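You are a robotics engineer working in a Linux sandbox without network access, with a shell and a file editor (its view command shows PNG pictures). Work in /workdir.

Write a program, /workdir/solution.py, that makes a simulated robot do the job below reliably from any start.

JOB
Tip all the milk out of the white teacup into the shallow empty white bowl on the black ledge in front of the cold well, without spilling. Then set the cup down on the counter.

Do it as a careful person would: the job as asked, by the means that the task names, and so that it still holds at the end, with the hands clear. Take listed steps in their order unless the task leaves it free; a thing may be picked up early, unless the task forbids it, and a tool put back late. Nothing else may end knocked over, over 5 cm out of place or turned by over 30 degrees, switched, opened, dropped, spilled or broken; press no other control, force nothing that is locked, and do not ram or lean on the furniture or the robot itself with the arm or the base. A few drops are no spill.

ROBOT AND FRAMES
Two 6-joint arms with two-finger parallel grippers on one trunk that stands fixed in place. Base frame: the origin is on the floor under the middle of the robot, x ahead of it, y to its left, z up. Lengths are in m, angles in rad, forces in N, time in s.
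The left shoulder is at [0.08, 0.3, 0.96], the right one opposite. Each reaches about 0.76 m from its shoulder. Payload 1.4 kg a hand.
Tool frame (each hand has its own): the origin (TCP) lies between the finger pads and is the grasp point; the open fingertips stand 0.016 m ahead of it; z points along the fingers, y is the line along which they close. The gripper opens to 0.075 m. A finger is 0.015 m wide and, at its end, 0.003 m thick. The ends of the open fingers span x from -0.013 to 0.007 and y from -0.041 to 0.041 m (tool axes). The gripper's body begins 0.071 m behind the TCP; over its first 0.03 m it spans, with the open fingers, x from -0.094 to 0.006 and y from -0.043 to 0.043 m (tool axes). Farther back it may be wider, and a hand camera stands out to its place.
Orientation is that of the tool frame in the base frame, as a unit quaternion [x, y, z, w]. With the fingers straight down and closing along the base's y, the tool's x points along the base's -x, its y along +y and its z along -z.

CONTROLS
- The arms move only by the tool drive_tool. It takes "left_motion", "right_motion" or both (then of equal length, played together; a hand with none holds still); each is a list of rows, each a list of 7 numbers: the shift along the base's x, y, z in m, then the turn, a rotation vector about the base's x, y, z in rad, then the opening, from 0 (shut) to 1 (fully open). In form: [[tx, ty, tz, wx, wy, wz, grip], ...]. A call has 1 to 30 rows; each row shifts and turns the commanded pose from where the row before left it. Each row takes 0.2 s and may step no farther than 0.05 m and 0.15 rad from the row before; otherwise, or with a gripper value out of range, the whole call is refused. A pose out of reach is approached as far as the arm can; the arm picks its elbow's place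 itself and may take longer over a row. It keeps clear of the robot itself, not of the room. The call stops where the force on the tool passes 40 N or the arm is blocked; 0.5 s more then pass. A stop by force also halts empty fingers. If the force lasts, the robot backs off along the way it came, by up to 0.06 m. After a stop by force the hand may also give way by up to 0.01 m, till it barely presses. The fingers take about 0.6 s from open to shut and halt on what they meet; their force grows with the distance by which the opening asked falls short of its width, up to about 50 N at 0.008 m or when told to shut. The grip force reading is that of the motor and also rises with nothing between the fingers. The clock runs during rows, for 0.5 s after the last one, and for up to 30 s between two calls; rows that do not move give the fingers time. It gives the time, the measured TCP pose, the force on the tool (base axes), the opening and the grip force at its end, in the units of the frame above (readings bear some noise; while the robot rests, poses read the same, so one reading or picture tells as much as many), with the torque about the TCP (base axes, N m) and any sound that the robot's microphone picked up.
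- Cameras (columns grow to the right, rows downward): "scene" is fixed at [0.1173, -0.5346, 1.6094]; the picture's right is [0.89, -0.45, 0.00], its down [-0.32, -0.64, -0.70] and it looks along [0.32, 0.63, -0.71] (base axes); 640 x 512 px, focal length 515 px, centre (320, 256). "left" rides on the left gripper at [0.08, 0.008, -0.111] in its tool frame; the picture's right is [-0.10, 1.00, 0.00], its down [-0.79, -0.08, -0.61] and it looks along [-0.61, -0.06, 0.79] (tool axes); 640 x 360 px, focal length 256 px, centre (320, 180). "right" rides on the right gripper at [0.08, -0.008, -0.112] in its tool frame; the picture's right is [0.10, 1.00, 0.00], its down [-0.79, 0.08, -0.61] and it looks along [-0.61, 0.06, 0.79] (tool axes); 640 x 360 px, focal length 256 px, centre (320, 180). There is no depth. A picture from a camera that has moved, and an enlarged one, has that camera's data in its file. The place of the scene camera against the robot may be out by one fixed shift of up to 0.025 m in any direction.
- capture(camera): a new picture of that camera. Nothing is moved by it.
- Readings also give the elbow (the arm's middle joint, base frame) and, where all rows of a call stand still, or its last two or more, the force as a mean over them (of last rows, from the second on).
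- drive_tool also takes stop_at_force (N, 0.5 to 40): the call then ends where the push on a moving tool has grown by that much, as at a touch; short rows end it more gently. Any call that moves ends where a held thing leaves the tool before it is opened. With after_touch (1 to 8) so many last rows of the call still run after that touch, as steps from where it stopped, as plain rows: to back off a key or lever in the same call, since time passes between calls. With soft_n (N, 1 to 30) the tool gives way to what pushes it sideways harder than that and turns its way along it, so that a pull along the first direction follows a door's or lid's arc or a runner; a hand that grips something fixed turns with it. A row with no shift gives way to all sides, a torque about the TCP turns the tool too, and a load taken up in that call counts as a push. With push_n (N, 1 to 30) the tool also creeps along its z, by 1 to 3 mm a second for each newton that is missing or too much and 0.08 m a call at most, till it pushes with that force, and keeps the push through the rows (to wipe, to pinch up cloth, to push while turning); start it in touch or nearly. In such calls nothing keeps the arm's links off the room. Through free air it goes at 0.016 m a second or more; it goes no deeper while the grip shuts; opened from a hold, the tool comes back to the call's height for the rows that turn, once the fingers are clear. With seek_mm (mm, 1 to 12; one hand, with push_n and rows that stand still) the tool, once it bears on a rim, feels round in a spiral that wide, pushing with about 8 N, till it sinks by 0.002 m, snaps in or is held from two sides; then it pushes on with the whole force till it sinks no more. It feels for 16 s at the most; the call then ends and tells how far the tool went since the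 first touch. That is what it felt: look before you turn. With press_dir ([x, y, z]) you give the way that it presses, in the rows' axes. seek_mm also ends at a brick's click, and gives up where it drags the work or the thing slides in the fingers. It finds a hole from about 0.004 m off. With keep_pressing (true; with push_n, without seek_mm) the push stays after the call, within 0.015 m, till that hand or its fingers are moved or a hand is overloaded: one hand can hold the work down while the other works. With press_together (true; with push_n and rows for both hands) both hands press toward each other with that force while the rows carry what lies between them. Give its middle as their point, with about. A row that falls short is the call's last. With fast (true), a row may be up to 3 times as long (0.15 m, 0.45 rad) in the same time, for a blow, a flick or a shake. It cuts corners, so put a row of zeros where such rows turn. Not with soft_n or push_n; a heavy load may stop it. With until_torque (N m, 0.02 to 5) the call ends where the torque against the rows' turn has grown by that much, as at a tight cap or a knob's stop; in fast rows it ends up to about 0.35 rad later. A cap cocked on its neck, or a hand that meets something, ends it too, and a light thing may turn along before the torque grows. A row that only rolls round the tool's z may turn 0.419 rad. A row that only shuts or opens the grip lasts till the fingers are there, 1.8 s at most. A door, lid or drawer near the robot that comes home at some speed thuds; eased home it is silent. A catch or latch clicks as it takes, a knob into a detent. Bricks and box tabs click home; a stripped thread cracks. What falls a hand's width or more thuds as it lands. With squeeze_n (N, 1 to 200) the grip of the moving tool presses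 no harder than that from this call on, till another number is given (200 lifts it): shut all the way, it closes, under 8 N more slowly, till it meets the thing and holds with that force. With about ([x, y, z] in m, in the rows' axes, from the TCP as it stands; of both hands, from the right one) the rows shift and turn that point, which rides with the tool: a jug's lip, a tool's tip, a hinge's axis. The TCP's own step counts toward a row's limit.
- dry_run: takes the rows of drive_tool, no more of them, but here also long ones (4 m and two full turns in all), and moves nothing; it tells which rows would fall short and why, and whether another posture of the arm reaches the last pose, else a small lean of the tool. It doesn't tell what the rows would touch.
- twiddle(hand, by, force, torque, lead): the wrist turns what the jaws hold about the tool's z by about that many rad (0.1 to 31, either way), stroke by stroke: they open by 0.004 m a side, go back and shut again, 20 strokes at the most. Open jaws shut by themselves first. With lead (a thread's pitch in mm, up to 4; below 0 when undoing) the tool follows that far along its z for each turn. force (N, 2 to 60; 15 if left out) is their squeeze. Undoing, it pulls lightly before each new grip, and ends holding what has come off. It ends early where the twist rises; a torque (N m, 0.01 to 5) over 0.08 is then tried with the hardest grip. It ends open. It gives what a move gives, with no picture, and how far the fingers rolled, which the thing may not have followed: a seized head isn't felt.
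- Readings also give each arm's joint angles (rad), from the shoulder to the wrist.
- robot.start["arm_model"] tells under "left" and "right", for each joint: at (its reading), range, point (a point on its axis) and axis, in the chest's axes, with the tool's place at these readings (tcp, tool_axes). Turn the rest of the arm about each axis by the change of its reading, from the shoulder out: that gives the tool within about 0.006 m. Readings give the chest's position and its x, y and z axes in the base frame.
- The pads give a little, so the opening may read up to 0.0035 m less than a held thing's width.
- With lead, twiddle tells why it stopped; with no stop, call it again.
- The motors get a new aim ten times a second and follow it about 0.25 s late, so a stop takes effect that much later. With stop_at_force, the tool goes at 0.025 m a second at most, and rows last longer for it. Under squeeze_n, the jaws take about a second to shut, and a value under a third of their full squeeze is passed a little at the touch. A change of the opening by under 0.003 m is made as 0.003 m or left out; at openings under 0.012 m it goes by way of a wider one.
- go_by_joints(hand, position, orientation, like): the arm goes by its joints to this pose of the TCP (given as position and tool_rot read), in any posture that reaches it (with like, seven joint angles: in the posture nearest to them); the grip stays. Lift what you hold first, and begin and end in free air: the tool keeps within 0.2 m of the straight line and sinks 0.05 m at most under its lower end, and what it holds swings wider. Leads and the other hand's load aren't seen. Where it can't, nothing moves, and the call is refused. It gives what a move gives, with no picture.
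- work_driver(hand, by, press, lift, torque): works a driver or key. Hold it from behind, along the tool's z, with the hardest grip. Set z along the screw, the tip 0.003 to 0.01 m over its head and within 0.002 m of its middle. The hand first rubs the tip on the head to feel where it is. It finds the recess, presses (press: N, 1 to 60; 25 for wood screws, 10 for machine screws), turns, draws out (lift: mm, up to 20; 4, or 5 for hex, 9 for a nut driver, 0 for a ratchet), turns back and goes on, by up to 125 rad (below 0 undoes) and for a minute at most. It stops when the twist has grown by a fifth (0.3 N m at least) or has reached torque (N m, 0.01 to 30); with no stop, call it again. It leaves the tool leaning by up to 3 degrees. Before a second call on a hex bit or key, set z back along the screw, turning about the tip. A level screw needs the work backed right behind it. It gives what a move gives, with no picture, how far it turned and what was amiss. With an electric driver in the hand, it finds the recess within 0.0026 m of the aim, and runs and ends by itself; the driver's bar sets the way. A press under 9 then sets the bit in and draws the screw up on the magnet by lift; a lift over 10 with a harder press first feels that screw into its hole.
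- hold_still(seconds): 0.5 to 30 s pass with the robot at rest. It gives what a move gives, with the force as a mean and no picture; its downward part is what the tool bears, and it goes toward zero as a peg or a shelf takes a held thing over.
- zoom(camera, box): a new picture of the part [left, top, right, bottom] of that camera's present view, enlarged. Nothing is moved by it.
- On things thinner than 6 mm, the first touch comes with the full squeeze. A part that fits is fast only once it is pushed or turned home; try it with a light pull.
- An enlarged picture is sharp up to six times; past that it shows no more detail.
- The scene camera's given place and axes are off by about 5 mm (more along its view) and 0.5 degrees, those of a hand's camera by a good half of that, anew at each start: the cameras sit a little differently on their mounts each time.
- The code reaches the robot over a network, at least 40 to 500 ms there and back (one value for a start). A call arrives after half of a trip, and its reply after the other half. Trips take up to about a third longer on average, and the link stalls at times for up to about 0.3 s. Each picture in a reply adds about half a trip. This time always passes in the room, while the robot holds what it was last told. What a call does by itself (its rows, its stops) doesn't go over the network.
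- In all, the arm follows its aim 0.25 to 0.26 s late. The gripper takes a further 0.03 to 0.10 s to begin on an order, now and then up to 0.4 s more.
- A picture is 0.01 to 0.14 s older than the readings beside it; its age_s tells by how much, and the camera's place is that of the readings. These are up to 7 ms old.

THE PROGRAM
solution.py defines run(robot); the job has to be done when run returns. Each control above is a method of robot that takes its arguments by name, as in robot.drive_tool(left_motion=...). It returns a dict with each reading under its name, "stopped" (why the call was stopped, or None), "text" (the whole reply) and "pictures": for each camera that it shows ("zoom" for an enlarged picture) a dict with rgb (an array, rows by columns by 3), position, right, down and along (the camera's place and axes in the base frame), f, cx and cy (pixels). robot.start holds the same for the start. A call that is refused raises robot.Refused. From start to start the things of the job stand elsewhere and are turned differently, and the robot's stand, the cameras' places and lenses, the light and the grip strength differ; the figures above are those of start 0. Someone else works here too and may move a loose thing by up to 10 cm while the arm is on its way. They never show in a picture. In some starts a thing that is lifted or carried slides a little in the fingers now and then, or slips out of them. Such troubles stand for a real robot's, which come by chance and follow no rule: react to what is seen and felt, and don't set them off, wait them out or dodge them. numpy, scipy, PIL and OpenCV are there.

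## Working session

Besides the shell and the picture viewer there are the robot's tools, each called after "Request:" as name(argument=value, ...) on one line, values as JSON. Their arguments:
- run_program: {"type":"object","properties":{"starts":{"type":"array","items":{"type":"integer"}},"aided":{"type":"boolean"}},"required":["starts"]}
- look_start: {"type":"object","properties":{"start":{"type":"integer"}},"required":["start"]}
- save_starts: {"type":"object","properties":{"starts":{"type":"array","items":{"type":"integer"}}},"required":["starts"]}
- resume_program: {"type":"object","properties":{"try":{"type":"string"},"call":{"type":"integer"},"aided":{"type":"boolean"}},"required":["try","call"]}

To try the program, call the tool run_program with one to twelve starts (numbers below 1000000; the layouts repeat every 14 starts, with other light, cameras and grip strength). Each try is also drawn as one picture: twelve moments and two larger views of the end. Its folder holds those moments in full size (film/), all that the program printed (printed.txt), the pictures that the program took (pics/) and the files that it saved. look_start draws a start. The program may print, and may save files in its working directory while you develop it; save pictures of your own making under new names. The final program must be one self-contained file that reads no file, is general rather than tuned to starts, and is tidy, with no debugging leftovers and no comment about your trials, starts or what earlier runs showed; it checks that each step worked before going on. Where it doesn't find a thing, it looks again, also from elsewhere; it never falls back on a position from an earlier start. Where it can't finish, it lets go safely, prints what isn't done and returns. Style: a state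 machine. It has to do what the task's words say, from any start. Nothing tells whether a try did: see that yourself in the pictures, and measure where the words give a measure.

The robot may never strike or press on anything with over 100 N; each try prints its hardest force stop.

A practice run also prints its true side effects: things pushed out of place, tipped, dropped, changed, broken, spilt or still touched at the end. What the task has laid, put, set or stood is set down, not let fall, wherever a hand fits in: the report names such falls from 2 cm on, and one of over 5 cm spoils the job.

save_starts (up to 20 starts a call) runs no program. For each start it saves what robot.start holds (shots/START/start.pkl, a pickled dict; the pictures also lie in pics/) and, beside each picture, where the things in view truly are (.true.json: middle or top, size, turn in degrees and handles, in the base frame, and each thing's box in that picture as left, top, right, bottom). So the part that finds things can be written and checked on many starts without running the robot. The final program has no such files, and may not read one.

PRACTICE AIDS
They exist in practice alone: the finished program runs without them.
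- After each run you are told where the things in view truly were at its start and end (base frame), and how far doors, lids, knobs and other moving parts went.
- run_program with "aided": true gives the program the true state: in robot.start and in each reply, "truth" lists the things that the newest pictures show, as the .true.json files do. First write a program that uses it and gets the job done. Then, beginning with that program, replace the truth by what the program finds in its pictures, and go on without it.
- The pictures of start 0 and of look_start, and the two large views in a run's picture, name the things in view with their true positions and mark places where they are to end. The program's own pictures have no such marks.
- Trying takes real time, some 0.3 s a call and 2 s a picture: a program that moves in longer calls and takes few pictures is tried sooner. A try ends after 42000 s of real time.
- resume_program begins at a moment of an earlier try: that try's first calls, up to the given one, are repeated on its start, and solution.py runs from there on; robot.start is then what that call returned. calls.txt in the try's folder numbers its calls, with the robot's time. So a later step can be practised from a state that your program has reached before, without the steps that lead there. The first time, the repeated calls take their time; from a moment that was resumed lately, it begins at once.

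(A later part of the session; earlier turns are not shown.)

```bash
cd /workdir; cat src/1_head.py src/2*.py
```

```text
"""Tips the milk from the teacup into the bowl, then sets the cup down on the counter.

Cup and bowl are found by fitting their outlines to the edges in the pictures. The cup is wider than the
gripper, so one hand pinches its rim above the milk. It is tipped low over the middle of the bowl,
where milk that runs down its outside also lands in the bowl.

Poses are 4 x 4 matrices in the base frame; lengths are in metres and angles in radians unless marked.
"""

from collections import Counter, namedtuple
from itertools import product

import cv2
import numpy as np
from numpy.linalg import inv
from scipy.ndimage import gaussian_filter1d, maximum_filter1d
from scipy.spatial.transform import Rotation

UP = np.array([0.0, 0.0, 1.0])
DEG = np.pi / 180


# ---------------------------------------------------------------- geometry

def turn(vector):
    return Rotation.from_rotvec(vector).as_matrix()


def turn_between(start, end):
    return Rotation.from_matrix(end[:3, :3] @ start[:3, :3].T).as_rotvec()


def pose(rotation=np.eye(3), position=(0, 0, 0)):
    matrix = np.eye(4)
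    matrix[:3, :3], matrix[:3, 3] = rotation, position
    return matrix


def shifted(frame, offset):
    return pose(frame[:3, :3], frame[:3, 3] + offset)


def blend(start, end, share):
    return pose(turn(share * turn_between(start, end)) @ start[:3, :3],
                start[:3, 3] + share * (end[:3, 3] - start[:3, 3]))


def placed(frame, points):
    return points @ frame[:3, :3].T + frame[:3, 3]


def toward(angle):
    return np.array([np.cos(angle), np.sin(angle), 0.0])


def bearing(vector):
    return np.arctan2(vector[1], vector[0])


def apart(a, b):
    """The unsigned difference of two angles."""
    return np.abs((a - b + np.pi) % (2 * np.pi) - np.pi)


def distance(a, b):
    return np.linalg.norm(a[:3, 3] - b[:3, 3])


def tilt_of(frame):
    return np.arccos(np.clip(frame[2, 2], -1, 1))


def upright(frame):
    return pose(turn(np.cross(frame[:3, 2], UP)) @ frame[:3, :3], frame[:3, 3])

# ---------------------------------------------------------------- vision

class View:
    """A picture with its pinhole model."""

    def __init__(self, picture):
        self.rgb = np.asarray(picture["rgb"], np.uint8)
        self.eye = np.array(picture["position"], float)
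        axes = np.array([picture["right"], picture["down"], picture["along"]], float)
        self.axes = Rotation.from_matrix(axes).as_matrix()
        self.f = float(picture["f"])
        self.centre = np.array([picture["cx"], picture["cy"]], float) - 0.5
        self.size = np.array(self.rgb.shape[1::-1])
        self.tone = np.sqrt((self.rgb.astype(np.float32) + 12) / 267)
        self.hidden = np.zeros(self.rgb.shape[:2], np.uint8)
        self._edges = {}

    @property
    def frame(self):
        return pose(self.axes.T, self.eye)

    @frame.setter
    def frame(self, frame):
        self.axes, self.eye = frame[:3, :3].T, frame[:3, 3]

    def depth(self, points):
        return (points - self.eye) @ self.axes[2]

    def project(self, points):
        local = (points - self.eye) @ self.axes.T
        return self.centre + self.f * local[..., :2] / np.maximum(local[..., 2:], 0.01)

    def ray(self, pixel):
        return np.append((pixel - self.centre) / self.f, 1.0) @ self.axes

    def box(self, point, radius):
        """The part of the picture, of its own shape, that spans radius metres to each side of the point."""
        half = np.minimum(radius * self.f / self.depth(point) / self.size[0], 0.5) * self.size
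        middle = np.clip(self.project(point), half, self.size - half)
        return np.r_[middle - half, middle + half].astype(int).tolist()

    def shows(self, pixels):
        inside = np.all((pixels > 2) & (pixels < self.size - 3), axis=-1)
        index = np.clip(np.rint(pixels), 0, self.size - 1).astype(int)
        return inside & (self.hidden[index[..., 1], index[..., 0]] == 0)

    def hide(self, corners):
        hull = cv2.convexHull(np.clip(self.project(corners), -5000, 5000).astype(np.int32))
        cv2.fillConvexPoly(self.hidden, hull, 1)
        self._edges = {}

    def edges(self, blur):
        """Edge direction as (cos 2a, sin 2a), faded where the edge is faint."""
        blur = round(2 * max(blur, 1.0)) / 2
        if blur not in self._edges:
            smooth = cv2.GaussianBlur(self.tone, (0, 0), blur)
            gx = cv2.Sobel(smooth, cv2.CV_32F, 1, 0) * blur / 8
            gy = cv2.Sobel(smooth, cv2.CV_32F, 0, 1) * blur / 8
            xx, yy, xy = (gx * gx).sum(2), (gy * gy).sum(2), (gx * gy).sum(2)
            field = np.dstack([xx - yy, 2 * xy]) / (xx + yy + 0.035 ** 2)[..., None]
            field[self.hidden > 0] = 0
            self._edges[blur] = field
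        return self._edges[blur]


def sample(image, pixels, border=cv2.BORDER_REPLICATE):
    """Image values at an array of rows by columns of pixel positions."""
    return cv2.remap(image, pixels.astype(np.float32), None, cv2.INTER_LINEAR, borderMode=border)


def outside(polygon, pixels):
    """Roughly how far pixels lie outside a convex polygon (negative inside)."""
    side = np.roll(polygon, -1, 0) - polygon
    normal = np.c_[side[:, 1], -side[:, 0]] / (np.linalg.norm(side, axis=1)[:, None] + 1e-9)
    return (pixels @ normal.T - (polygon * normal).sum(1)).max(-1)


def convex_outline(view, points):
    """Those of the points that bound the others in the picture, and their pixels."""
    pixels = view.project(points)
    index = cv2.convexHull(pixels.astype(np.float32), returnPoints=False)[:, 0]
    return points[index], pixels[index]


def trace(points, pixels, pitch):
    """Rows of point, pixel and outward normal at even steps round a convex outline."""
    loop = np.vstack([np.c_[points, pixels], np.r_[points[0], pixels[0]]])
    run = np.r_[0, np.cumsum(np.linalg.norm(np.diff(loop[:, 3:], axis=0), axis=1))]
    at = np.arange(0, run[-1], pitch)
    here, ahead, behind = (np.array([np.interp((at + k * pitch) % run[-1], run, column) for column in loop.T]).T
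                           for k in (0, 0.7, -0.7))
    along = (ahead - behind)[:, 3:]
    normals = np.c_[along[:, 1], -along[:, 0]] / (np.linalg.norm(along, axis=1)[:, None] + 1e-9)
    return np.c_[here, normals]


class Vessel:
    """A body of revolution with a convex upper and lower part, each a list of (radius, depth under the rim) in mm,
    and the radius of its mouth if that shows as an edge. Its frame lies in the middle of the rim, z pointing out."""

    def __init__(self, upper, lower, mouth=None):
        circle = np.array([toward(angle) for angle in AROUND])
        self.parts = [np.vstack([r * circle - d * UP for r, d in profile]) / 1000 for profile in (upper, lower)]
        self.mouth = None if mouth is None else (mouth * circle - 0.2 * UP) / 1000
        self.radius = max(r for r, _ in upper) / 1000
        self.height = lower[-1][1] / 1000

    def outline(self, view, frame, count=120, creases=True):
        """Points of the silhouette and of the creases within it, their pixels and their normals in the picture."""
        upper, lower = (convex_outline(view, placed(frame, part)) for part in self.parts)
        length = cv2.arcLength(upper[1].astype(np.float32), True)
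        top, base = trace(*upper, length / count), trace(*lower, length / count)
        pieces = [top[creases | (outside(lower[1], top[:, 3:5]) > 0.001 * length)],
                  base[outside(upper[1], base[:, 3:5]) > 0.0025 * length]]
        if creases and self.mouth is not None and (view.eye - frame[:3, 3]) @ frame[:3, 2] > 0:
            mouth = trace(*convex_outline(view, placed(frame, self.mouth)), length / count)
            pieces.append(mouth[outside(upper[1], mouth[:, 3:5]) < -0.015 * length])
        points, _, normals = np.split(np.vstack(pieces), [3, 5], axis=1)
        return points, view.project(points), normals


AROUND = np.arange(-180, 180, 5) * DEG
CUP = Vessel([(43.1, 0), (44, 0.6), (44.5, 1.9), (43.3, 10.3), (42.2, 20.6), (40.8, 30.9), (39.4, 36), (36.6, 41.2),
              (32.7, 46.6), (28.5, 51.9), (22, 58.5)], [(22.2, 57.8), (21.6, 63.8)], mouth=41.6)
BOWL = Vessel([(72.9, 0), (75.2, 1), (76.2, 3.3), (75.2, 5.6), (72.9, 6.6)],
              [(73, 6.6), (69, 14), (62.8, 23), (55.3, 33), (44.9, 42), (34.6, 50.5)])
HANDLE = np.array([(r + dr, side, -d + dd)
                   for r, d in [(43, 9), (51, 9), (58, 11.5), (64, 16.5), (66.5, 22.5), (64.5, 30), (58.5, 36), (50, 40),
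                                (39, 44)]
                   for dr, dd in [(3.8, 0), (2.7, 2.7), (0, 3.8), (2.7, -2.7), (0, -3.8)]
                   for side in (-4.5, 4.5)]) / 1000
HANDLE_ROOM = np.vstack([HANDLE @ turn(angle * UP) for angle in (-10 * DEG, 10 * DEG)])


def edge_match(view, pixels, normals, blur):
    """For rows of pixel positions: 1 where an edge runs as the normals say, 0 in blank or clutter."""
    field = sample(view.edges(blur), pixels, cv2.BORDER_CONSTANT)
    nx, ny = normals[..., 0], normals[..., 1]
    return field[..., 0] * (nx * nx - ny * ny) + field[..., 1] * 2 * nx * ny


def slide(view, vessel, frame, span, scale):
    """Slides the outline, at scale times its distance, over the picture by up to span metres.
    Gives the best score and frame."""
    middle = view.eye + scale * (frame[:3, 3] - view.eye)
    per_metre = view.f / view.depth(frame[:3, 3])
    blur = max(0.035 * vessel.radius * per_metre, 1.0)
    steps = np.arange(-span * per_metre, span * per_metre + blur, blur)
    shifts = np.stack(np.meshgrid(steps, steps), -1).reshape(-1, 1, 2)
    _, pixels, normals = vessel.outline(view, pose(frame[:3, :3], middle), 60)
    scores = edge_match(view, pixels + shifts, normals, blur).mean(1)
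    moved = view.eye + view.depth(middle) * view.ray(view.project(middle) + shifts[scores.argmax(), 0])
    return scores.max(), pose(frame[:3, :3], moved)


def best_first(scored_frames):
    return [frame for _, frame in sorted(scored_frames, key=lambda scored: -scored[0])]


def nearest_edges(view, pixels, normals, reach):
    """Offsets along the normals to the most likely edges, and how distinct those are."""
    step = max(reach / 12, 0.5)
    offsets = np.arange(-reach - 3 * step, reach + 3.5 * step, step)
    grid = pixels[:, None] + offsets[:, None] * normals[:, None]
    tangent = (normals[:, ::-1] * [1, -1])[:, None]
    strip = np.mean([sample(view.tone, grid + k * tangent) for k in (-2, -1, 0, 1, 2)], axis=0)
    slope = np.linalg.norm(gaussian_filter1d(strip, max(0.8 / step, 1.0), axis=1, order=1), axis=2) / min(step, 1.0)
    before, here, after = slope[:, :-2], slope[:, 1:-1], slope[:, 2:]
    offsets = offsets[1:-1]
    merit = here / (here + 0.08) * np.exp(-0.5 * (offsets / (0.7 * reach)) ** 2) * ((here > before) & (here >= after))
    pick = np.arange(len(pixels)), merit.argmax(1)
    fine = 0.5 * (after[pick] - before[pick]) / np.maximum(2 * here[pick] - before[pick] - after[pick], 1e-9)
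    found = offsets[pick[1]] + step * np.clip(fine, -0.5, 0.5)
    distinct = here[pick] ** 2 / (here[pick] ** 2 + 0.02 ** 2) * (merit[pick] > 0)
    return found, distinct * view.shows(pixels + found[:, None] * normals)


def refine(view, vessel, frame, tilt):
    """Fits the outline to the edges, expecting the frame's axis to be off by about tilt. Gives the frame,
    the share of the visible outline that lies on an edge, and the share of the outline that is visible."""
    axis, anchor = frame[:3, 2], frame[:3, 3]
    agree = visible = 0.0
    for share in (0.16, 0.12, 0.09, 0.06, 0.045, 0.035, 0.03, 0.03):
        size = vessel.radius * view.f / max(view.depth(frame[:3, 3]), 0.05)
        points, pixels, normals = vessel.outline(view, frame)
        seen = view.shows(pixels)
        visible = seen.mean()
        if seen.sum() < 20:
            return frame, 0.0, visible
        points, pixels, normals = points[seen], pixels[seen], normals[seen]
        reach = max(share * size, 2.5)
        found, distinct = nearest_edges(view, pixels, normals, reach)
        lean = ((pixels - view.centre) * normals).sum(1) / view.f
        pull = np.c_[normals, -lean] @ view.axes * (view.f / view.depth(points))[:, None]
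        jacobian = np.c_[pull, np.cross(points - frame[:3, 3], pull) @ frame[:3, :2]]
        stiffness = np.r_[[0.03] * 3, [tilt] * 2] ** -2.0 * max(0.02 * size, 1.0) ** 2
        prior = np.r_[anchor - frame[:3, 3], np.cross(frame[:3, 2], axis) @ frame[:3, :2]]
        change = np.zeros(5)
        for width in (0.8, 0.5, 0.35, 0.3):
            weight = distinct / (1 + ((found - jacobian @ change) / (width * reach)) ** 2) ** 2
            change = np.linalg.solve(jacobian.T * weight @ jacobian + np.diag(stiffness),
                                     jacobian.T @ (weight * found) + stiffness * prior)
        agree = np.mean((np.abs(found - jacobian @ change) < max(0.015 * size, 0.9)) & (distinct > 0.3))
        frame = pose(turn(frame[:3, :2] @ change[3:]) @ frame[:3, :3], frame[:3, 3] + change[:3])
    return frame, float(agree), float(visible)


def support(view, vessel, frame):
    """How well the outline runs along strong edges; what is hidden counts as missing."""
    _, pixels, normals = vessel.outline(view, frame)
    return edge_match(view, pixels[None], normals, 0.02 * vessel.radius * view.f / view.depth(frame[:3, 3])).mean()


def likeness(view, vessel, frame):
    """How much the outline looks like a plain pale vessel that stands on something dark (0 to 1)."""
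    _, pixels, normals = vessel.outline(view, frame, creases=False)
    seen = view.shows(pixels)
    if seen.mean() < 0.5:
        return 0.0
    size = vessel.radius * view.f / view.depth(frame[:3, 3])
    middle = pixels.mean(0)
    pixels, normals = pixels[seen], normals[seen]
    within, around = (sample(view.tone, (pixels + k * size * normals)[None])[0].mean(1) for k in (-0.12, 0.15))
    on_dark = np.mean(around < 0.8 * np.median(within))
    face = middle + np.linspace(0.1, 0.8, 8)[:, None, None] * (pixels - middle)
    colours = sample(cv2.GaussianBlur(view.tone, (0, 0), max(0.03 * size, 1.0)), face)[view.shows(face)]
    if len(colours) < 50:
        return 0.0
    hues = colours / colours.sum(1, keepdims=True)
    motley = np.percentile(np.linalg.norm(hues - np.median(hues, 0), axis=1), 80)
    plain = np.clip(2 - motley / 0.018, 0, 1)
    return support(view, vessel, frame) / seen.mean() ** 0.75 * min(on_dark / 0.4, 1) * plain


def track(view, vessel, guesses, span, tilt):
    """Measures the vessel within span metres of one of the guesses; None if it isn't there."""
    scales = 1 + span / view.depth(guesses[0][:3, 3]) * np.linspace(-1, 1, 7)
    starts = best_first(slide(view, vessel, guess, span, scale) for guess, scale in product(guesses, scales))
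    fits = [refine(view, vessel, start, tilt) for start in [guesses[0], *starts[:4 + len(guesses)]]]
    frames = best_first(((agree + support(view, vessel, frame) / visible) * visible ** 0.25, frame)
                        for frame, agree, visible in fits if agree > 0.58)
    return frames[0] if frames else None


def search(view, vessel, middle, extent, tilt):
    """Looks for the vessel standing upright with its rim within extent (x, y, z) of middle; None if it isn't seen."""
    places = middle + np.array([*product(*(np.arange(-half, half + 0.001, 0.05) for half in extent))])
    places = places[(view.depth(places) > 0.12) & view.shows(view.project(places))]
    guesses = best_first(slide(view, vessel, pose(position=place), 0.03, scale)
                         for place, scale in product(places, (0.945, 1, 1.055)))
    best, best_likeness, tried = None, 0.45, []
    for guess in guesses:
        depth, pixel = view.depth(guess[:3, 3]), view.project(guess[:3, 3])
        if len(tried) < 5 and all(np.linalg.norm(pixel - other) > 0.015 * view.f / depth for other in tried):
            tried.append(pixel)
            frame = track(view, vessel, [guess], 0.07 * depth, tilt)
            if frame is not None and abs(frame[2, 3] - middle[2]) < extent[2] + 0.06 and tilt_of(frame) < 12 * DEG:
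                value = likeness(view, vessel, frame)
                if value > best_likeness:
                    best, best_likeness = frame, value
    return best


def handle_evidence(view, cup):
    """For each bearing in AROUND: millimetres of outline that speak for a handle there, less those against."""
    _, body = convex_outline(view, placed(cup, CUP.parts[0]))
    per_mm = view.f / view.depth(cup[:3, 3]) / 1000
    pale = np.median(sample(view.tone, (0.8 * body + 0.2 * body.mean(0))[None]).mean(2))
    lean = turn(np.cross(UP, cup[:3, 2]))
    play = per_mm * np.array([*product(np.linspace(-3.2, 3.2, 9), repeat=2)])[:, None]
    evidence = np.zeros(len(AROUND))
    for k, angle in enumerate(AROUND):
        frame = pose(lean @ turn(angle * UP), cup[:3, 3])
        points, pixels, normals = np.split(trace(*convex_outline(view, placed(frame, HANDLE)), per_mm), [3, 5], axis=1)
        in_front = (placed(inv(frame), points)[:, 0] > 0.05) & (view.depth(points) < view.depth(cup[:3, 3]))
        free = (in_front | (outside(body, pixels) > 4 * per_mm)) & view.shows(pixels)
        if free.any():
            pixels, normals = pixels[free] + play, normals[free]
            edge = np.maximum(edge_match(view, pixels, normals, 0.8 * per_mm), 0)
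            within = sample(view.tone, pixels - 3 * per_mm * normals).mean(2)
            evidence[k] = np.sum(edge * np.clip((within / pale - 0.5) / 0.15, 0, 1) - 0.35, axis=1).max()
    return evidence


def with_handle(position, evidence):
    """The frame of a standing cup, turned to where the evidence puts its handle."""
    weights = np.exp((evidence - evidence.max()) / 2.5)
    return pose(turn(np.angle(weights @ np.exp(1j * AROUND)) * UP), position)


def milk_line(view, cup):
    """How far under the rim the milk meets the cup's wall; None if no such line is seen."""
    _, mouth = convex_outline(view, placed(cup, CUP.mouth))
    per_mm = view.f / view.depth(cup[:3, 3]) / 1000
    best, best_score = None, 0.22
    for depth in np.arange(0.01, 0.038, 0.0005):
        ring = CUP.mouth * np.interp(depth, [0, 0.021, 0.031, 0.038], [1, 0.94, 0.91, 0.85]) - depth * UP
        _, pixels, normals = np.split(trace(*convex_outline(view, placed(cup, ring)), per_mm), [3, 5], axis=1)
        seen = outside(mouth, pixels) < -3 * per_mm
        score = np.sum(edge_match(view, pixels[None], normals, 0.7 * per_mm) * seen) / max(seen.sum(), 40)
        if score > best_score:
            best, best_score = depth, score
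    return best


def finger_tips(view):
    """Pixels of the two finger tips in a picture where they stand dark against the wall."""
    grey = cv2.GaussianBlur(cv2.cvtColor(view.rgb, cv2.COLOR_RGB2GRAY), (0, 0), 1.2)
    dark = cv2.threshold(grey, 0, 1, cv2.THRESH_BINARY_INV | cv2.THRESH_OTSU)[1]
    _, labels, stats, _ = cv2.connectedComponentsWithStats(dark)
    tips = []
    for label in 1 + np.argsort(-stats[1:, cv2.CC_STAT_AREA])[:2]:
        rows, columns = np.nonzero(labels == label)
        end = rows <= rows.min() + 0.006 * view.f
        tips.append([columns[end].mean(), rows.min()])
    return np.array(sorted(tips))


def hand_parts(opening):
    """Convex blocks in the tool frame that cover the fingers and the gripper's body."""
    section = [(0.008, 0.018, 0.005), (-0.009, 0.018, 0.005), (0.008, -0.06, 0.032), (-0.08, -0.06, 0.032)]
    fingers = [np.array([(x, sign * (opening / 2 + y), z) for x, z, thick in section for y in (-0.002, thick)])
               for sign in (-1, 1)]
    return [*fingers, np.array([*product([-0.096, 0.008], [-0.045, 0.045], [-0.06, -0.11])])]
```

```bash
cd /workdir; ls src dev; cat src/3*.py src/4*.py
```

```text
dev:
a.py
appr.py
base.py
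build.sh
cands.py
e1.py
e2.py
e3.py
e4.py
e4h.py
fits.py
hand.py
handle.py
hook_end.py
hook_left.py
hook_move.py
mask.py
milk.py
moves.py
ops.py
pour.py
refit.py
research.py
s3.py
s4.py
show.py
sub.py
summ.py
t.py
t_plan.py
t_plan2.py
t_scene.py
t_vis.py
tail.py
v.py
vision.py

src:
1_head.py
2_vision.py
3_plan.py
4_arm.py
5_job.py

# ---------------------------------------------------------------- planning
# side is 1 for the left arm and -1 for the right. The cup's x axis points to its handle.
# A hold is the cup's pose in the tool frame.

UNFIT = 100.0
GAP = 0.014
FINGER_CORNER = np.array([0.007, 0, 0.016])
HAND = np.array([*product([0.007], [-0.018, 0.018], [0.016]),
                 *product([0.008, -0.094], [-0.06, 0.06], [-0.06, -0.2]),
                 *product([0.062, 0.098], [-0.026, 0.026], [-0.094, -0.13])])
SOLID_CUP = np.vstack([part[::3] for part in CUP.parts] + [HANDLE])

# The stages of tipping: the cup's tilt, how far its lip stands past the middle of the bowl and aside
# toward the arm, and how deep the bowl counts as free under its rim.
TILTS = np.array([13, 27, 42, 57, 74, 92, 110]) * DEG
AHEAD = np.array([30, 33, 33, 27, 19, 11, 3]) / 1000
ASIDE = np.array([15, 0, 0, 0, 0, 0, 0]) / 1000
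FREE = np.array([0, 32, 28, 20, 10, 2, 0]) / 1000

Grasp = namedtuple("Grasp", "cost hold")
Pour = namedtuple("Pour", "cost lip aside direction")


def shoulder(side):
    """The point on the arm's upright first axis at the height of its second."""
    return np.array([0.06, 0.3 * side, 0.96])


def facing(heading, pitch, lean=0.0):
    """The tool's axes with the fingers raised by pitch from straight down and the camera under them."""
    return turn(heading * UP) @ turn([lean, 0, 0]) @ turn([0, -pitch, 0]) @ np.diag([-1.0, 1.0, -1.0])


def strain(side, tools):
    """For an array of tool poses: 0 where the arm holds one with ease, 1 near the end of its reach or of a joint."""
    x, y, z, place = (tools[..., :3, k] for k in range(4))
    wrist = place - 0.1663 * z - 0.044 * x - shoulder(side)
    span = np.hypot(wrist[..., 0], wrist[..., 1])
    outward = wrist * [1, 1, 0] / span[..., None]
    dip = np.arctan2((z * outward).sum(-1), z[..., 2]) % (2 * np.pi)
    swing = np.arcsin(np.clip((z * np.cross(UP, outward)).sum(-1), -1, 1))
    under = np.cos(dip)[..., None] * outward - np.sin(dip)[..., None] * UP
    roll = np.arctan2((under * y).sum(-1), (under * x).sum(-1))
    out, rise = span - 0.02 - 0.074 * np.sin(dip), wrist[..., 2] - 0.074 * np.cos(dip)
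    reach, upper, fore = np.hypot(out, rise), 0.264, 0.2523
    bend = np.arccos(np.clip((reach ** 2 - upper ** 2 - fore ** 2) / (2 * upper * fore), -1, 1))
    lean = np.arctan2(out, rise) - np.arctan2(fore * np.sin(bend), upper + fore * np.cos(bend))
    nod = dip - lean - bend - 0.24
    return np.max([(reach - 0.45) / 0.053, (np.abs(nod) - 1.1) / 0.35, (np.abs(swing) - 0.9) / 0.4,
                   (np.abs(roll) - 1.7) / 0.28, np.zeros_like(reach)], axis=0)


def burden(share):
    """The cost of using up this share of a margin; it turns steep where the margin is gone."""
    return np.maximum(share, 0) ** 2 + 30 * UNFIT * np.maximum(share - 1, 0)


def headroom(points, bowl, free=0.0):
    """The least height of the points over the counter and over the bowl, which is free to this depth."""
    offset = points - bowl[:3, 3]
    radius = np.hypot(offset[:, 0], offset[:, 1])
    hollow = np.maximum([-0.044, -0.026], -free)
    return np.min(offset[:, 2] - np.interp(radius, [0.022, 0.045, 0.062, 0.09, 0.098], [*hollow, 0, 0, -BOWL.height]))


def tipping(hold, lip, aside, free=FREE):
    """The cup's poses for tipping it along x, as low as it can go over a bowl that stands at the origin."""
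    solid = np.vstack([SOLID_CUP, placed(inv(hold), HAND)])
    cups = []
    for tilt, x, y, depth in zip(TILTS, AHEAD, aside, free):
        rotation = turn([0, tilt, 0]) @ turn(-lip * UP)
        cup = pose(rotation, [x, y, 0] - rotation @ toward(lip) * CUP.radius)
        cups.append(shifted(cup, (GAP - headroom(placed(cup, solid), pose(), depth)) * UP))
    return np.array(cups)


def pour_path(pour, hold, bowl, free=FREE):
    """The tool's pose at each stage of tipping."""
    return pose(turn(pour.direction * UP), bowl[:3, 3]) @ tipping(hold, pour.lip, pour.aside, free) @ inv(hold)


def plan_pour(side, hold, bowl):
    """Picks a spot of the rim away from the fingers and the handle, and a direction of pouring that suits the arm."""
    settings = np.array([pose(turn(direction * UP), bowl[:3, 3]) for direction in AROUND])
    opposite = bearing(inv(hold)[:3, 3]) + np.pi
    plans = []
    for offset, nearer in product(np.arange(-45, 46, 15) * DEG, (0, 0.014, 0.028)):
        lip, aside = opposite + offset, -side * (ASIDE + nearer)
        effort = burden(strain(side, settings @ (tipping(hold, lip, aside) @ inv(hold))[:, None])).sum(0)
        near_handle = burden((85 * DEG - apart(lip, 0)) / (50 * DEG))
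        cost = effort.min() + 3 * near_handle + (offset / (35 * DEG)) ** 2 + (nearer / 0.014) ** 2
        plans.append(Pour(cost, lip, aside, AROUND[effort.argmin()]))
    return min(plans, key=lambda plan: plan.cost)


def stance_cost(side, tool, bowl):
    """The cost of coming straight down to this pose at a standing cup."""
    too_low = (0.024 - headroom(placed(tool, HAND), bowl)) / 0.015
    askew = apart(bearing(tool[:3, 2]), bearing(tool[:3, 3] - shoulder(side)))
    return 2 * burden(strain(side, np.array([tool, shifted(tool, 0.06 * UP)]))).sum() + burden(too_low) + askew ** 2


def plan_grasp(side, cup, bowl, freeboard):
    """Picks the spot and slope for pinching the rim: as deep as the fingers stay dry, clear of the handle
    and good for the pour that follows."""
    options = []
    for heading, pitch in product(AROUND[::2], np.array([50, 56, 62]) * DEG):
        spot = heading + side * np.pi / 2
        axes = facing(heading, pitch, -0.115 * side)
        depth = min(freeboard, 0.027) - 0.0035 + (FINGER_CORNER @ axes[2])
        pinch = pose(axes, 0.042 * toward(spot) - 0.004 * toward(heading) - depth * UP)
        near_handle = burden((70 * DEG - apart(spot, 0)) / (25 * DEG))
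        options.append(Grasp(stance_cost(side, cup @ pinch, bowl) + 4 * near_handle, inv(pinch)))
    best = Grasp(np.inf, None)
    for option in sorted(options, key=lambda grasp: grasp.cost)[:15]:
        if option.cost < best.cost:
            cost = option.cost + plan_pour(side, option.hold, bowl).cost
            if cost < best.cost:
                best = Grasp(cost, option.hold)
    return best


def plan_rest(side, hold, home, bowl):
    """Where to set the cup down: where it stood, or farther along the ledge if the bowl is in the way."""
    def cost(place):
        crowded = -headroom(placed(place, SOLID_CUP), bowl) / 0.025
        return (stance_cost(side, place @ inv(hold), bowl) + burden(crowded)
                + 200 * distance(place, home) + 15 * np.linalg.norm(turn_between(place, home)))
    return min((pose(turn(spin * UP) @ home[:3, :3], home[:3, 3] + [0, along, 0])
                for along, spin in product(np.linspace(-0.16, 0.16, 17), np.linspace(-0.5, 0.5, 5))), key=cost)


# ---------------------------------------------------------------- the robot

Pace = namedtuple("Pace", "speed spin")
BRISK = Pace(0.18, 0.55)
STEADY = Pace(0.08, 0.35)
GENTLE = Pace(0.04, 0.2)
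POURING = Pace(0.06, 0.22)

ROW_TIME = 0.2
AJAR = 0.4


class Trouble(Exception):
    """A step did not come out as it should."""


def take_view(robot, camera, box=None):
    if box is None:
        return View(robot.capture(camera=camera)["pictures"][camera])
    return View(robot.zoom(camera=camera, box=box)["pictures"]["zoom"])


class Arm:
    """One arm with its gripper and camera. Its pose is the reading, corrected by what the camera has shown."""

    def __init__(self, robot, name, side):
        self.robot, self.name, self.side = robot, name, side
        self.reading, self.opening = self.read(robot.start)
        self.camera = inv(self.reading) @ View(robot.start["pictures"][name]).frame
        self.camera_shift = np.zeros(3)
        self.skew = pose()
        self.grip = 1.0

    def read(self, reply):
        rotation = Rotation.from_quat(reply[self.name + "_tool_rot"]).as_matrix()
        return pose(rotation, reply[self.name + "_position"]), reply[self.name + "_opening"]

    @property
    def tool(self):
        return self.reading @ self.skew

    @property
    def holding(self):
        return self.grip == 0 and self.opening > 0.002

    def drive(self, steps):
        rows = [[*map(float, step), self.grip] for step in steps]
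        reply = self.robot.drive_tool(**{self.name + "_motion": rows})
        self.reading, self.opening = self.read(reply)
        if reply["stopped"]:
            raise Trouble(f"the {self.name} arm was stopped ({reply['stopped']})")

    def set_grip(self, grip, rows=1):
        self.grip = grip
        self.drive(np.zeros((rows, 6)))

    def glide(self, waypoints, pace):
        """Moves through the poses, easing in and out. Steps count from the measured pose, which makes up for sag."""
        path = [self.tool, *waypoints]
        clock = np.cumsum([0] + [max(distance(a, b) / pace.speed, np.linalg.norm(turn_between(a, b)) / pace.spin, 0.001)
                                 for a, b in zip(path, path[1:])])
        calls = int(np.ceil(clock[-1] / ROW_TIME / 28))
        rows = int(np.ceil(clock[-1] / ROW_TIME / calls)) + 2
        ease = np.tile([min(k + 1, rows - k, 3) for k in range(rows)], calls)
        marks = np.interp(np.r_[0, ease.cumsum()] / ease.sum() * clock[-1], clock, np.arange(len(path)))
        legs = np.minimum(marks.astype(int), len(path) - 2)
        poses = [blend(path[leg], path[leg + 1], mark - leg) for leg, mark in zip(legs, marks)]
        steps = np.array([np.r_[b[:3, 3] - a[:3, 3], turn_between(a, b)] for a, b in zip(poses, poses[1:])])
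        for part in np.split(steps, calls):
            self.drive(part)
        if distance(self.tool, path[-1]) > 0.07:
            raise Trouble(f"the {self.name} arm fell short of its aim")

    def settle(self, goal, tolerance):
        for _ in range(3):
            if distance(self.tool, goal) > tolerance:
                self.glide([goal], GENTLE)

    def travel(self, goal):
        """Moves the empty hand to a pose above the counter, first rising clear of what stands there."""
        rise = 0.995 - self.tool[2, 3]
        if rise > 0.02:
            self.glide([shifted(self.tool, rise * UP)], BRISK)
        self.glide([goal], BRISK)

    def rest(self):
        self.travel(pose(facing(0, 75 * DEG), shoulder(self.side) + [0.36, 0, 0.16]))

    def overlook(self, point, swing=0.0):
        """Moves to where the camera looks down at the point from the arm's side."""
        line = (point - shoulder(self.side)) * [1, 1, 0]
        away = np.linalg.norm(line) - np.clip(np.linalg.norm(line) - 0.17, 0.27, 0.43)
        heading = bearing(line) + swing
        self.travel(pose(facing(heading, 34 * DEG), point - away * toward(heading) + 0.125 * UP))

    def stand_by(self, point):
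        """Moves out of the other arm's way, with the point in view."""
        place = np.array([0.38, point[1] + 0.38 * self.side, 1.12])
        self.travel(pose(facing(bearing(place - shoulder(self.side)) - 57 * DEG * self.side, 58 * DEG), place))

    def look(self, box=None):
        view = take_view(self.robot, self.name, box)
        self.reading = view.frame @ inv(self.camera)
        view.frame = self.tool @ shifted(self.camera, self.camera_shift)
        for part in hand_parts(self.opening):
            view.hide(placed(self.tool, part))
        return view

    def calibrate(self):
        """Finds how the camera sits on its mount from where it sees the tips of the open fingers."""
        view = self.look([220, 110, 420, 222])
        view.frame = self.camera
        tips = finger_tips(view)
        if len(tips) == 2:
            rays = np.array([view.ray(tip) for tip in tips])
            depths = np.linalg.lstsq(rays.T * [-1, 1], [0, self.opening + 0.003, 0], rcond=None)[0]
            shift = [0.0062, 0, 0.0155] - (view.eye + depths @ rays / 2)
            if np.linalg.norm(shift) < 0.012:
                self.camera_shift = shift
                return True
        return False

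    def level(self, axis):
        """Corrects the arm's pose by the seen axis of something that stands upright.
        Gives the same correction for what was measured from here."""
        rotation = turn(np.cross(axis, UP) / np.linalg.norm(axis))
        correction = pose(rotation, self.tool[:3, 3] - rotation @ self.tool[:3, 3])
        self.skew = inv(self.reading) @ correction @ self.tool
        return correction


class Lookout:
    """A camera at rest that tells how far the bowl has been moved since its first picture."""

    def __init__(self, look, bowl):
        self.look = look
        self.box = look().box(bowl[:3, 3], 0.25)
        self.first = self.last = search(look(self.box), BOWL, bowl[:3, 3], (0.1, 0.1, 0.05), 0.06)

    def bowl_shift(self):
        """The bowl's level shift, or None if this camera doesn't see it."""
        if self.first is None:
            return None
        view = self.look(self.box)
        seen = track(view, BOWL, [self.last], 0.006, 0.005)
        if seen is None:
            seen = search(view, BOWL, self.last[:3, 3], (0.1, 0.1, 0), 0.06)
        if seen is None:
            return None
        self.last = seen
        before, now, axis = self.first[:3, 3] - view.eye, seen[:3, 3] - view.eye, self.first[:3, 2]
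        return (now * (before @ axis) / (now @ axis) - before) * [1, 1, 0]
```

```bash
cd /workdir; cat src/5*.py
```

```text
# ---------------------------------------------------------------- the job

WORK_AREA = np.array([0.55, 0.0, 0.955])
CARRY_HEIGHT = 0.075
SETBACKS = 7


class Job:
    """The state machine. Each state is a method that does one step, checks it and gives the next state."""

    def __init__(self, robot):
        self.robot = robot
        self.hand, self.helper = Arm(robot, "right", -1), Arm(robot, "left", 1)
        self.cup = self.bowl = self.hold = self.pour = None
        self.first_hold = self.first_opening = None
        self.handle_hint = np.zeros(len(AROUND))
        self.freeboard = 0.02
        self.lookouts, self.bowl_shift = [], np.zeros(3)
        self.tipped = self.poured = False
        self.standing = True
        self.setbacks = 0

    def run(self):
        state = self.survey
        visits = Counter()
        while state is not None:
            try:
                visits[state] += 1
                if visits[state] > 5:
                    raise Trouble("no progress")
                state = state()
            except (Trouble, self.robot.Refused) as trouble:
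                print(f"Setback in {state.__name__}: {trouble}.")
                visits.clear()
                state = self.recover()
        undone = [text for done, text in [(self.poured, "the milk is not all in the bowl"),
                                          (self.standing, "the cup is not seen standing on the counter")] if not done]
        print(f"Not done: {' and '.join(undone)}." if undone else "Done: the milk is in the bowl, the cup is set down.")

    def recover(self):
        """After a setback the cup is put down and let go, before another try or before giving up."""
        self.setbacks += 1
        if self.setbacks > SETBACKS + 3:
            return None
        if self.hand.holding:
            return self.right_cup if self.tipped else self.bring_back
        return self.release

    # States

    def survey(self):
        """Finds cup and bowl roughly."""
        cup = bowl = None
        for view, tilt in self.wide_views():
            if cup is None:
                cup = search(view, CUP, WORK_AREA, (0.2, 0.4, 0), tilt)
                if cup is not None:
                    self.handle_hint = handle_evidence(view, cup)
            if bowl is None:
                bowl = search(view, BOWL, WORK_AREA, (0.2, 0.4, 0), tilt)
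            if cup is not None and bowl is not None:
                self.cup, self.bowl = with_handle(cup[:3, 3], self.handle_hint), upright(bowl)
                return self.choose_hand
        print(f"The {'cup' if cup is None else 'bowl'} is not to be seen from anywhere.")
        return self.finish

    def choose_hand(self):
        """Gives the job to the arm that does it more easily; the other one keeps an eye on the bowl."""
        def cost(arm):
            across_bowl = arm.side * (self.bowl[1, 3] - self.cup[1, 3]) > 0
            return self.grasp(arm).cost + 4 * across_bowl
        self.hand.rest()
        self.hand, self.helper = sorted([self.hand, self.helper], key=cost)
        self.helper.stand_by(self.bowl[:3, 3])
        self.hand.grip = 1.0
        self.hand.rest()
        if not self.hand.calibrate():
            self.hand.glide([shifted(self.hand.tool, 0.08 * UP)], BRISK)
            self.hand.calibrate()
        return self.inspect

    def inspect(self):
        """Measures cup, handle, milk and bowl with the working hand's camera, and sees what is left to do."""
        self.hand.grip = AJAR
        for swing in (0, 0.3, -0.3):
            self.hand.overlook(0.6 * self.cup[:3, 3] + 0.4 * self.bowl[:3, 3], swing)
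            self.lookouts = [Lookout(look, self.bowl) for look in (self.helper.look, self.look_at_scene)]
            self.bowl_shift = np.zeros(3)
            view = self.hand.look()
            cup = search(view, CUP, self.cup[:3, 3], (0.1, 0.1, 0.025), 0.08)
            bowl = search(view, BOWL, self.bowl[:3, 3], (0.1, 0.1, 0.025), 0.08)
            if cup is not None and bowl is not None and distance(cup, bowl) > 0.11:
                break
        else:
            return self.survey
        close_up = self.hand.look(view.box(cup[:3, 3] - 0.02 * UP, 0.14))
        cup = refine(close_up, CUP, cup, 0.03)[0]
        milk = milk_line(close_up, cup)
        evidence = handle_evidence(close_up, cup) + 0.3 * maximum_filter1d(self.handle_hint, 3, mode="wrap")
        correction = self.hand.level(cup[:3, 2] + bowl[:3, 2])
        self.cup = with_handle(placed(correction, cup[:3, 3]), evidence)
        self.bowl = upright(correction @ bowl)
        self.standing = True
        if milk is not None:
            self.freeboard, self.poured = milk, False
        return self.finish if self.poured or self.setbacks > SETBACKS else self.plan

    def plan(self):
        cost, self.hold = self.grasp(self.hand)
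        if cost < UNFIT:
            return self.hover
        if self.grasp(self.helper).cost < UNFIT:
            return self.choose_hand
        print("Neither arm reaches both the cup and the bowl.")
        return self.finish

    def hover(self):
        """Brings the fingers over the rim in two steps, following the cup by eye."""
        for back, height in [(0.06, 0.065), (0.0, 0.03)]:
            pinch = self.cup @ inv(self.hold)
            above = shifted(pinch, height * UP - back * toward(bearing(pinch[:3, 2])))
            self.hand.glide([shifted(above, 0.02 * UP), above], BRISK if back else STEADY)
            cup = self.sight_cup(0.4 * height)
            if cup is None or self.bowl_moved():
                return self.withdraw
            self.cup = upright(self.hand.level(cup[:3, 2]) @ cup)
        return self.straddle

    def straddle(self):
        """Lowers one finger inside and one outside the cup's wall."""
        self.hand.settle(self.cup @ inv(self.hold), 0.0015)
        cup = self.sight_cup(0.008)
        if cup is None:
            return self.withdraw
        self.cup = upright(cup)
        return self.pinch if distance(self.hand.tool, self.cup @ inv(self.hold)) < 0.004 else self.straddle

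    def pinch(self):
        self.hand.set_grip(0.17)
        self.hand.set_grip(0, rows=3)
        if not 0.002 < self.hand.opening < 0.009:
            raise Trouble("the fingers have not shut on the cup's wall")
        self.measure_hold()
        self.hand.level((self.hand.tool @ self.hold)[:3, 2])
        self.cup = self.hand.tool @ self.hold
        self.first_hold, self.first_opening = self.hold, self.hand.opening
        return self.lift

    def lift(self):
        """Lifts the cup, seeing that the pinch bears it."""
        self.standing = False
        for height in (0.045, CARRY_HEIGHT):
            self.hand.glide([shifted(self.cup, height * UP) @ inv(self.hold)], GENTLE)
            self.measure_hold()
            self.require_firm_hold(0.004)
        return self.carry

    def carry(self):
        """Takes the cup to the bowl's edge, leaning short of where milk flows, so that the camera has both in view."""
        self.bowl_moved()
        self.choose_pour()
        at_edge = shifted(self.stages()[0], 0.01 * UP + 0.075 * self.toward_arm())
        self.hand.glide([self.aloft(self.hand.tool @ self.hold), at_edge], STEADY)
        return self.aim

    def aim(self):
        """Measures in one picture of both how the cup stands to the bowl."""
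        if self.bowl_moved():
            return self.carry
        expected = self.bowl
        if not self.measure_bowl():
            raise Trouble("the bowl is not seen by the cup")
        self.require_firm_hold(0.008)
        return self.poise if distance(self.bowl, expected) < 0.03 else self.carry

    def poise(self):
        """Brings the cup over the middle of the bowl."""
        self.choose_pour()
        self.hand.glide(self.stages()[:1], STEADY)
        self.measure_hold()
        self.hand.settle(self.stages()[0], 0.012)
        if distance(self.hand.tool, self.stages()[0]) > 0.02:
            raise Trouble("the cup has not come over the bowl")
        return self.carry if self.bowl_moved() else self.tip

    def tip(self):
        """Pours out most of the milk, and looks whether cup and bowl have stayed in place."""
        self.tipped = True
        self.hand.glide(self.stages()[1:5], POURING)
        if not self.measure_bowl() and self.bowl_moved():
            raise Trouble("the bowl has been moved")
        return self.drain

    def drain(self):
        """Turns the cup past level and waits for the last of the milk."""
        self.hand.glide(self.stages()[TILTS >= min(self.cup_tilt() + 5 * DEG, TILTS[-1])], STEADY)
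        self.robot.hold_still(seconds=2.0)
        self.measure_hold()
        self.poured = self.cup_tilt() > 100 * DEG
        return self.right_cup if self.poured else self.drain

    def right_cup(self):
        """Turns the cup upright again over the bowl, where it may drip."""
        stages = pour_path(self.pour, self.hold, shifted(self.bowl, 0.012 * UP + 0.025 * self.toward_arm()), 0 * FREE)
        self.hand.glide(stages[TILTS <= max(self.cup_tilt(), TILTS[0])][::-1], BRISK if self.poured else STEADY)
        self.tipped = False
        return self.bring_back

    def bring_back(self):
        """Takes the cup over a free place on the counter."""
        self.bowl_moved()
        self.cup = plan_rest(self.hand.side, self.hold, self.cup, self.bowl)
        way = [self.aloft(self.hand.tool @ self.hold), self.aloft(self.cup)]
        if distance(*way) < 0.03:
            return self.set_down
        self.hand.glide(way, STEADY)
        self.measure_hold()
        return self.bring_back

    def set_down(self):
        """Lowers the cup until the counter bears it: then the hand stops sinking and springs a little outward."""
        outward = toward(bearing(self.cup[:3, 3] - shoulder(self.hand.side)))
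        rest = shifted(self.cup @ inv(self.hold), -0.008 * outward)
        self.hand.glide([shifted(rest, 0.01 * UP)], STEADY)
        held_back = 0.0
        for _ in range(6):
            goal = shifted(rest, (self.hand.tool[2, 3] - 0.014 - rest[2, 3]) * UP)
            self.hand.glide([goal], GENTLE)
            held_back += self.hand.tool[2, 3] - goal[2, 3]
            if held_back > 0.018 + 2 * max(self.hand.tool[2, 3] - rest[2, 3], 0):
                return self.release
        raise Trouble("the cup has not met the counter")

    def release(self):
        self.tipped = False
        self.hand.set_grip(AJAR, rows=2)
        if self.hand.opening < 0.02:
            raise Trouble("the fingers have not opened")
        return self.withdraw

    def withdraw(self):
        """Takes the open hand up and back."""
        above = shifted(self.hand.tool, np.clip(self.cup[2, 3] + 0.07 - self.hand.tool[2, 3], 0, 0.1) * UP)
        self.hand.glide([above, shifted(above, -0.05 * toward(bearing(above[:3, 2])))], STEADY)
        return self.inspect

    def finish(self):
        self.hand.rest()
        self.helper.rest()

    # Looks and checks that the states share

    def look_at_scene(self, box=None):
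        return take_view(self.robot, "scene", box)

    def wide_views(self):
        """Pictures of the work area from one place after another, each with how far its camera may lean."""
        yield self.look_at_scene(), 0.01
        for arm in (self.hand, self.helper):
            arm.stand_by(WORK_AREA)
        yield self.look_at_scene(), 0.01
        for arm in (self.hand, self.helper):
            for along in (0.15, 0, -0.15):
                arm.overlook(WORK_AREA + [0, along * arm.side, 0])
                yield arm.look(), 0.08
            arm.stand_by(WORK_AREA)

    def grasp(self, arm):
        return plan_grasp(arm.side, self.cup, self.bowl, self.freeboard)

    def sight_cup(self, span):
        view = self.hand.look()
        view.hide(placed(self.cup, HANDLE_ROOM))
        return track(view, CUP, [self.cup], span, 0.04)

    def bowl_moved(self):
        """Asks the lookouts whether someone has moved the bowl, and if so notes its new place."""
        for lookout in self.lookouts:
            shift = lookout.bowl_shift()
            if shift is not None:
                moved = np.linalg.norm(shift - self.bowl_shift) > 0.02
                if moved:
                    self.bowl, self.bowl_shift = shifted(self.bowl, shift - self.bowl_shift), shift
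                return moved
        return False

    def measure_hold(self):
        """Measures how the cup sits in the fingers, where it may have slid or swung. Gives the picture."""
        if not self.hand.holding:
            raise Trouble("the cup has slipped out of the fingers")
        view = self.hand.look()
        guesses = [self.hand.tool @ pose(turn([0, swing, 0])) @ self.hold for swing in (0, -0.2, 0.2, -0.4, 0.4)]
        view.hide(placed(guesses[0], HANDLE_ROOM))
        cup = track(view, CUP, guesses, 0.016, 0.05)
        if cup is not None:
            self.hold = inv(self.hand.tool) @ cup
        return view

    def require_firm_hold(self, allowance):
        """A slide is seen, and felt too: the fingers shut farther as less of the curved wall lies between them."""
        seen, felt = inv(self.hold)[2, 3] - inv(self.first_hold)[2, 3], 3.3 * (self.first_opening - self.hand.opening)
        if max(seen, felt) > allowance:
            raise Trouble("the cup has slid toward the tips of the fingers")

    def measure_bowl(self):
        """Measures the hold and the bowl in one picture; tells whether the bowl was seen."""
        view = self.measure_hold()
        for part in (*CUP.parts, HANDLE):
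            view.hide(placed(self.hand.tool @ self.hold, part + 0.1 * (part - part.mean(0))))
        bowl = track(view, BOWL, [self.bowl], 0.03, 0.02)
        if bowl is not None:
            self.bowl = upright(bowl)
        return bowl is not None

    def cup_tilt(self):
        return tilt_of(self.hand.tool @ self.hold)

    def choose_pour(self):
        self.pour = plan_pour(self.hand.side, self.hold, self.bowl)
        if self.pour.cost > 3 * UNFIT:
            raise Trouble("the bowl is out of this arm's reach")

    def stages(self):
        return pour_path(self.pour, self.hold, self.bowl)

    def toward_arm(self):
        return toward(self.pour.direction - self.hand.side * np.pi / 2)

    def aloft(self, cup):
        """The tool's pose that holds the cup over this place, high enough to pass over the bowl."""
        return shifted(cup, (self.cup[2, 3] + CARRY_HEIGHT - cup[2, 3]) * UP) @ inv(self.hold)


def run(robot):
    Job(robot).run()
```

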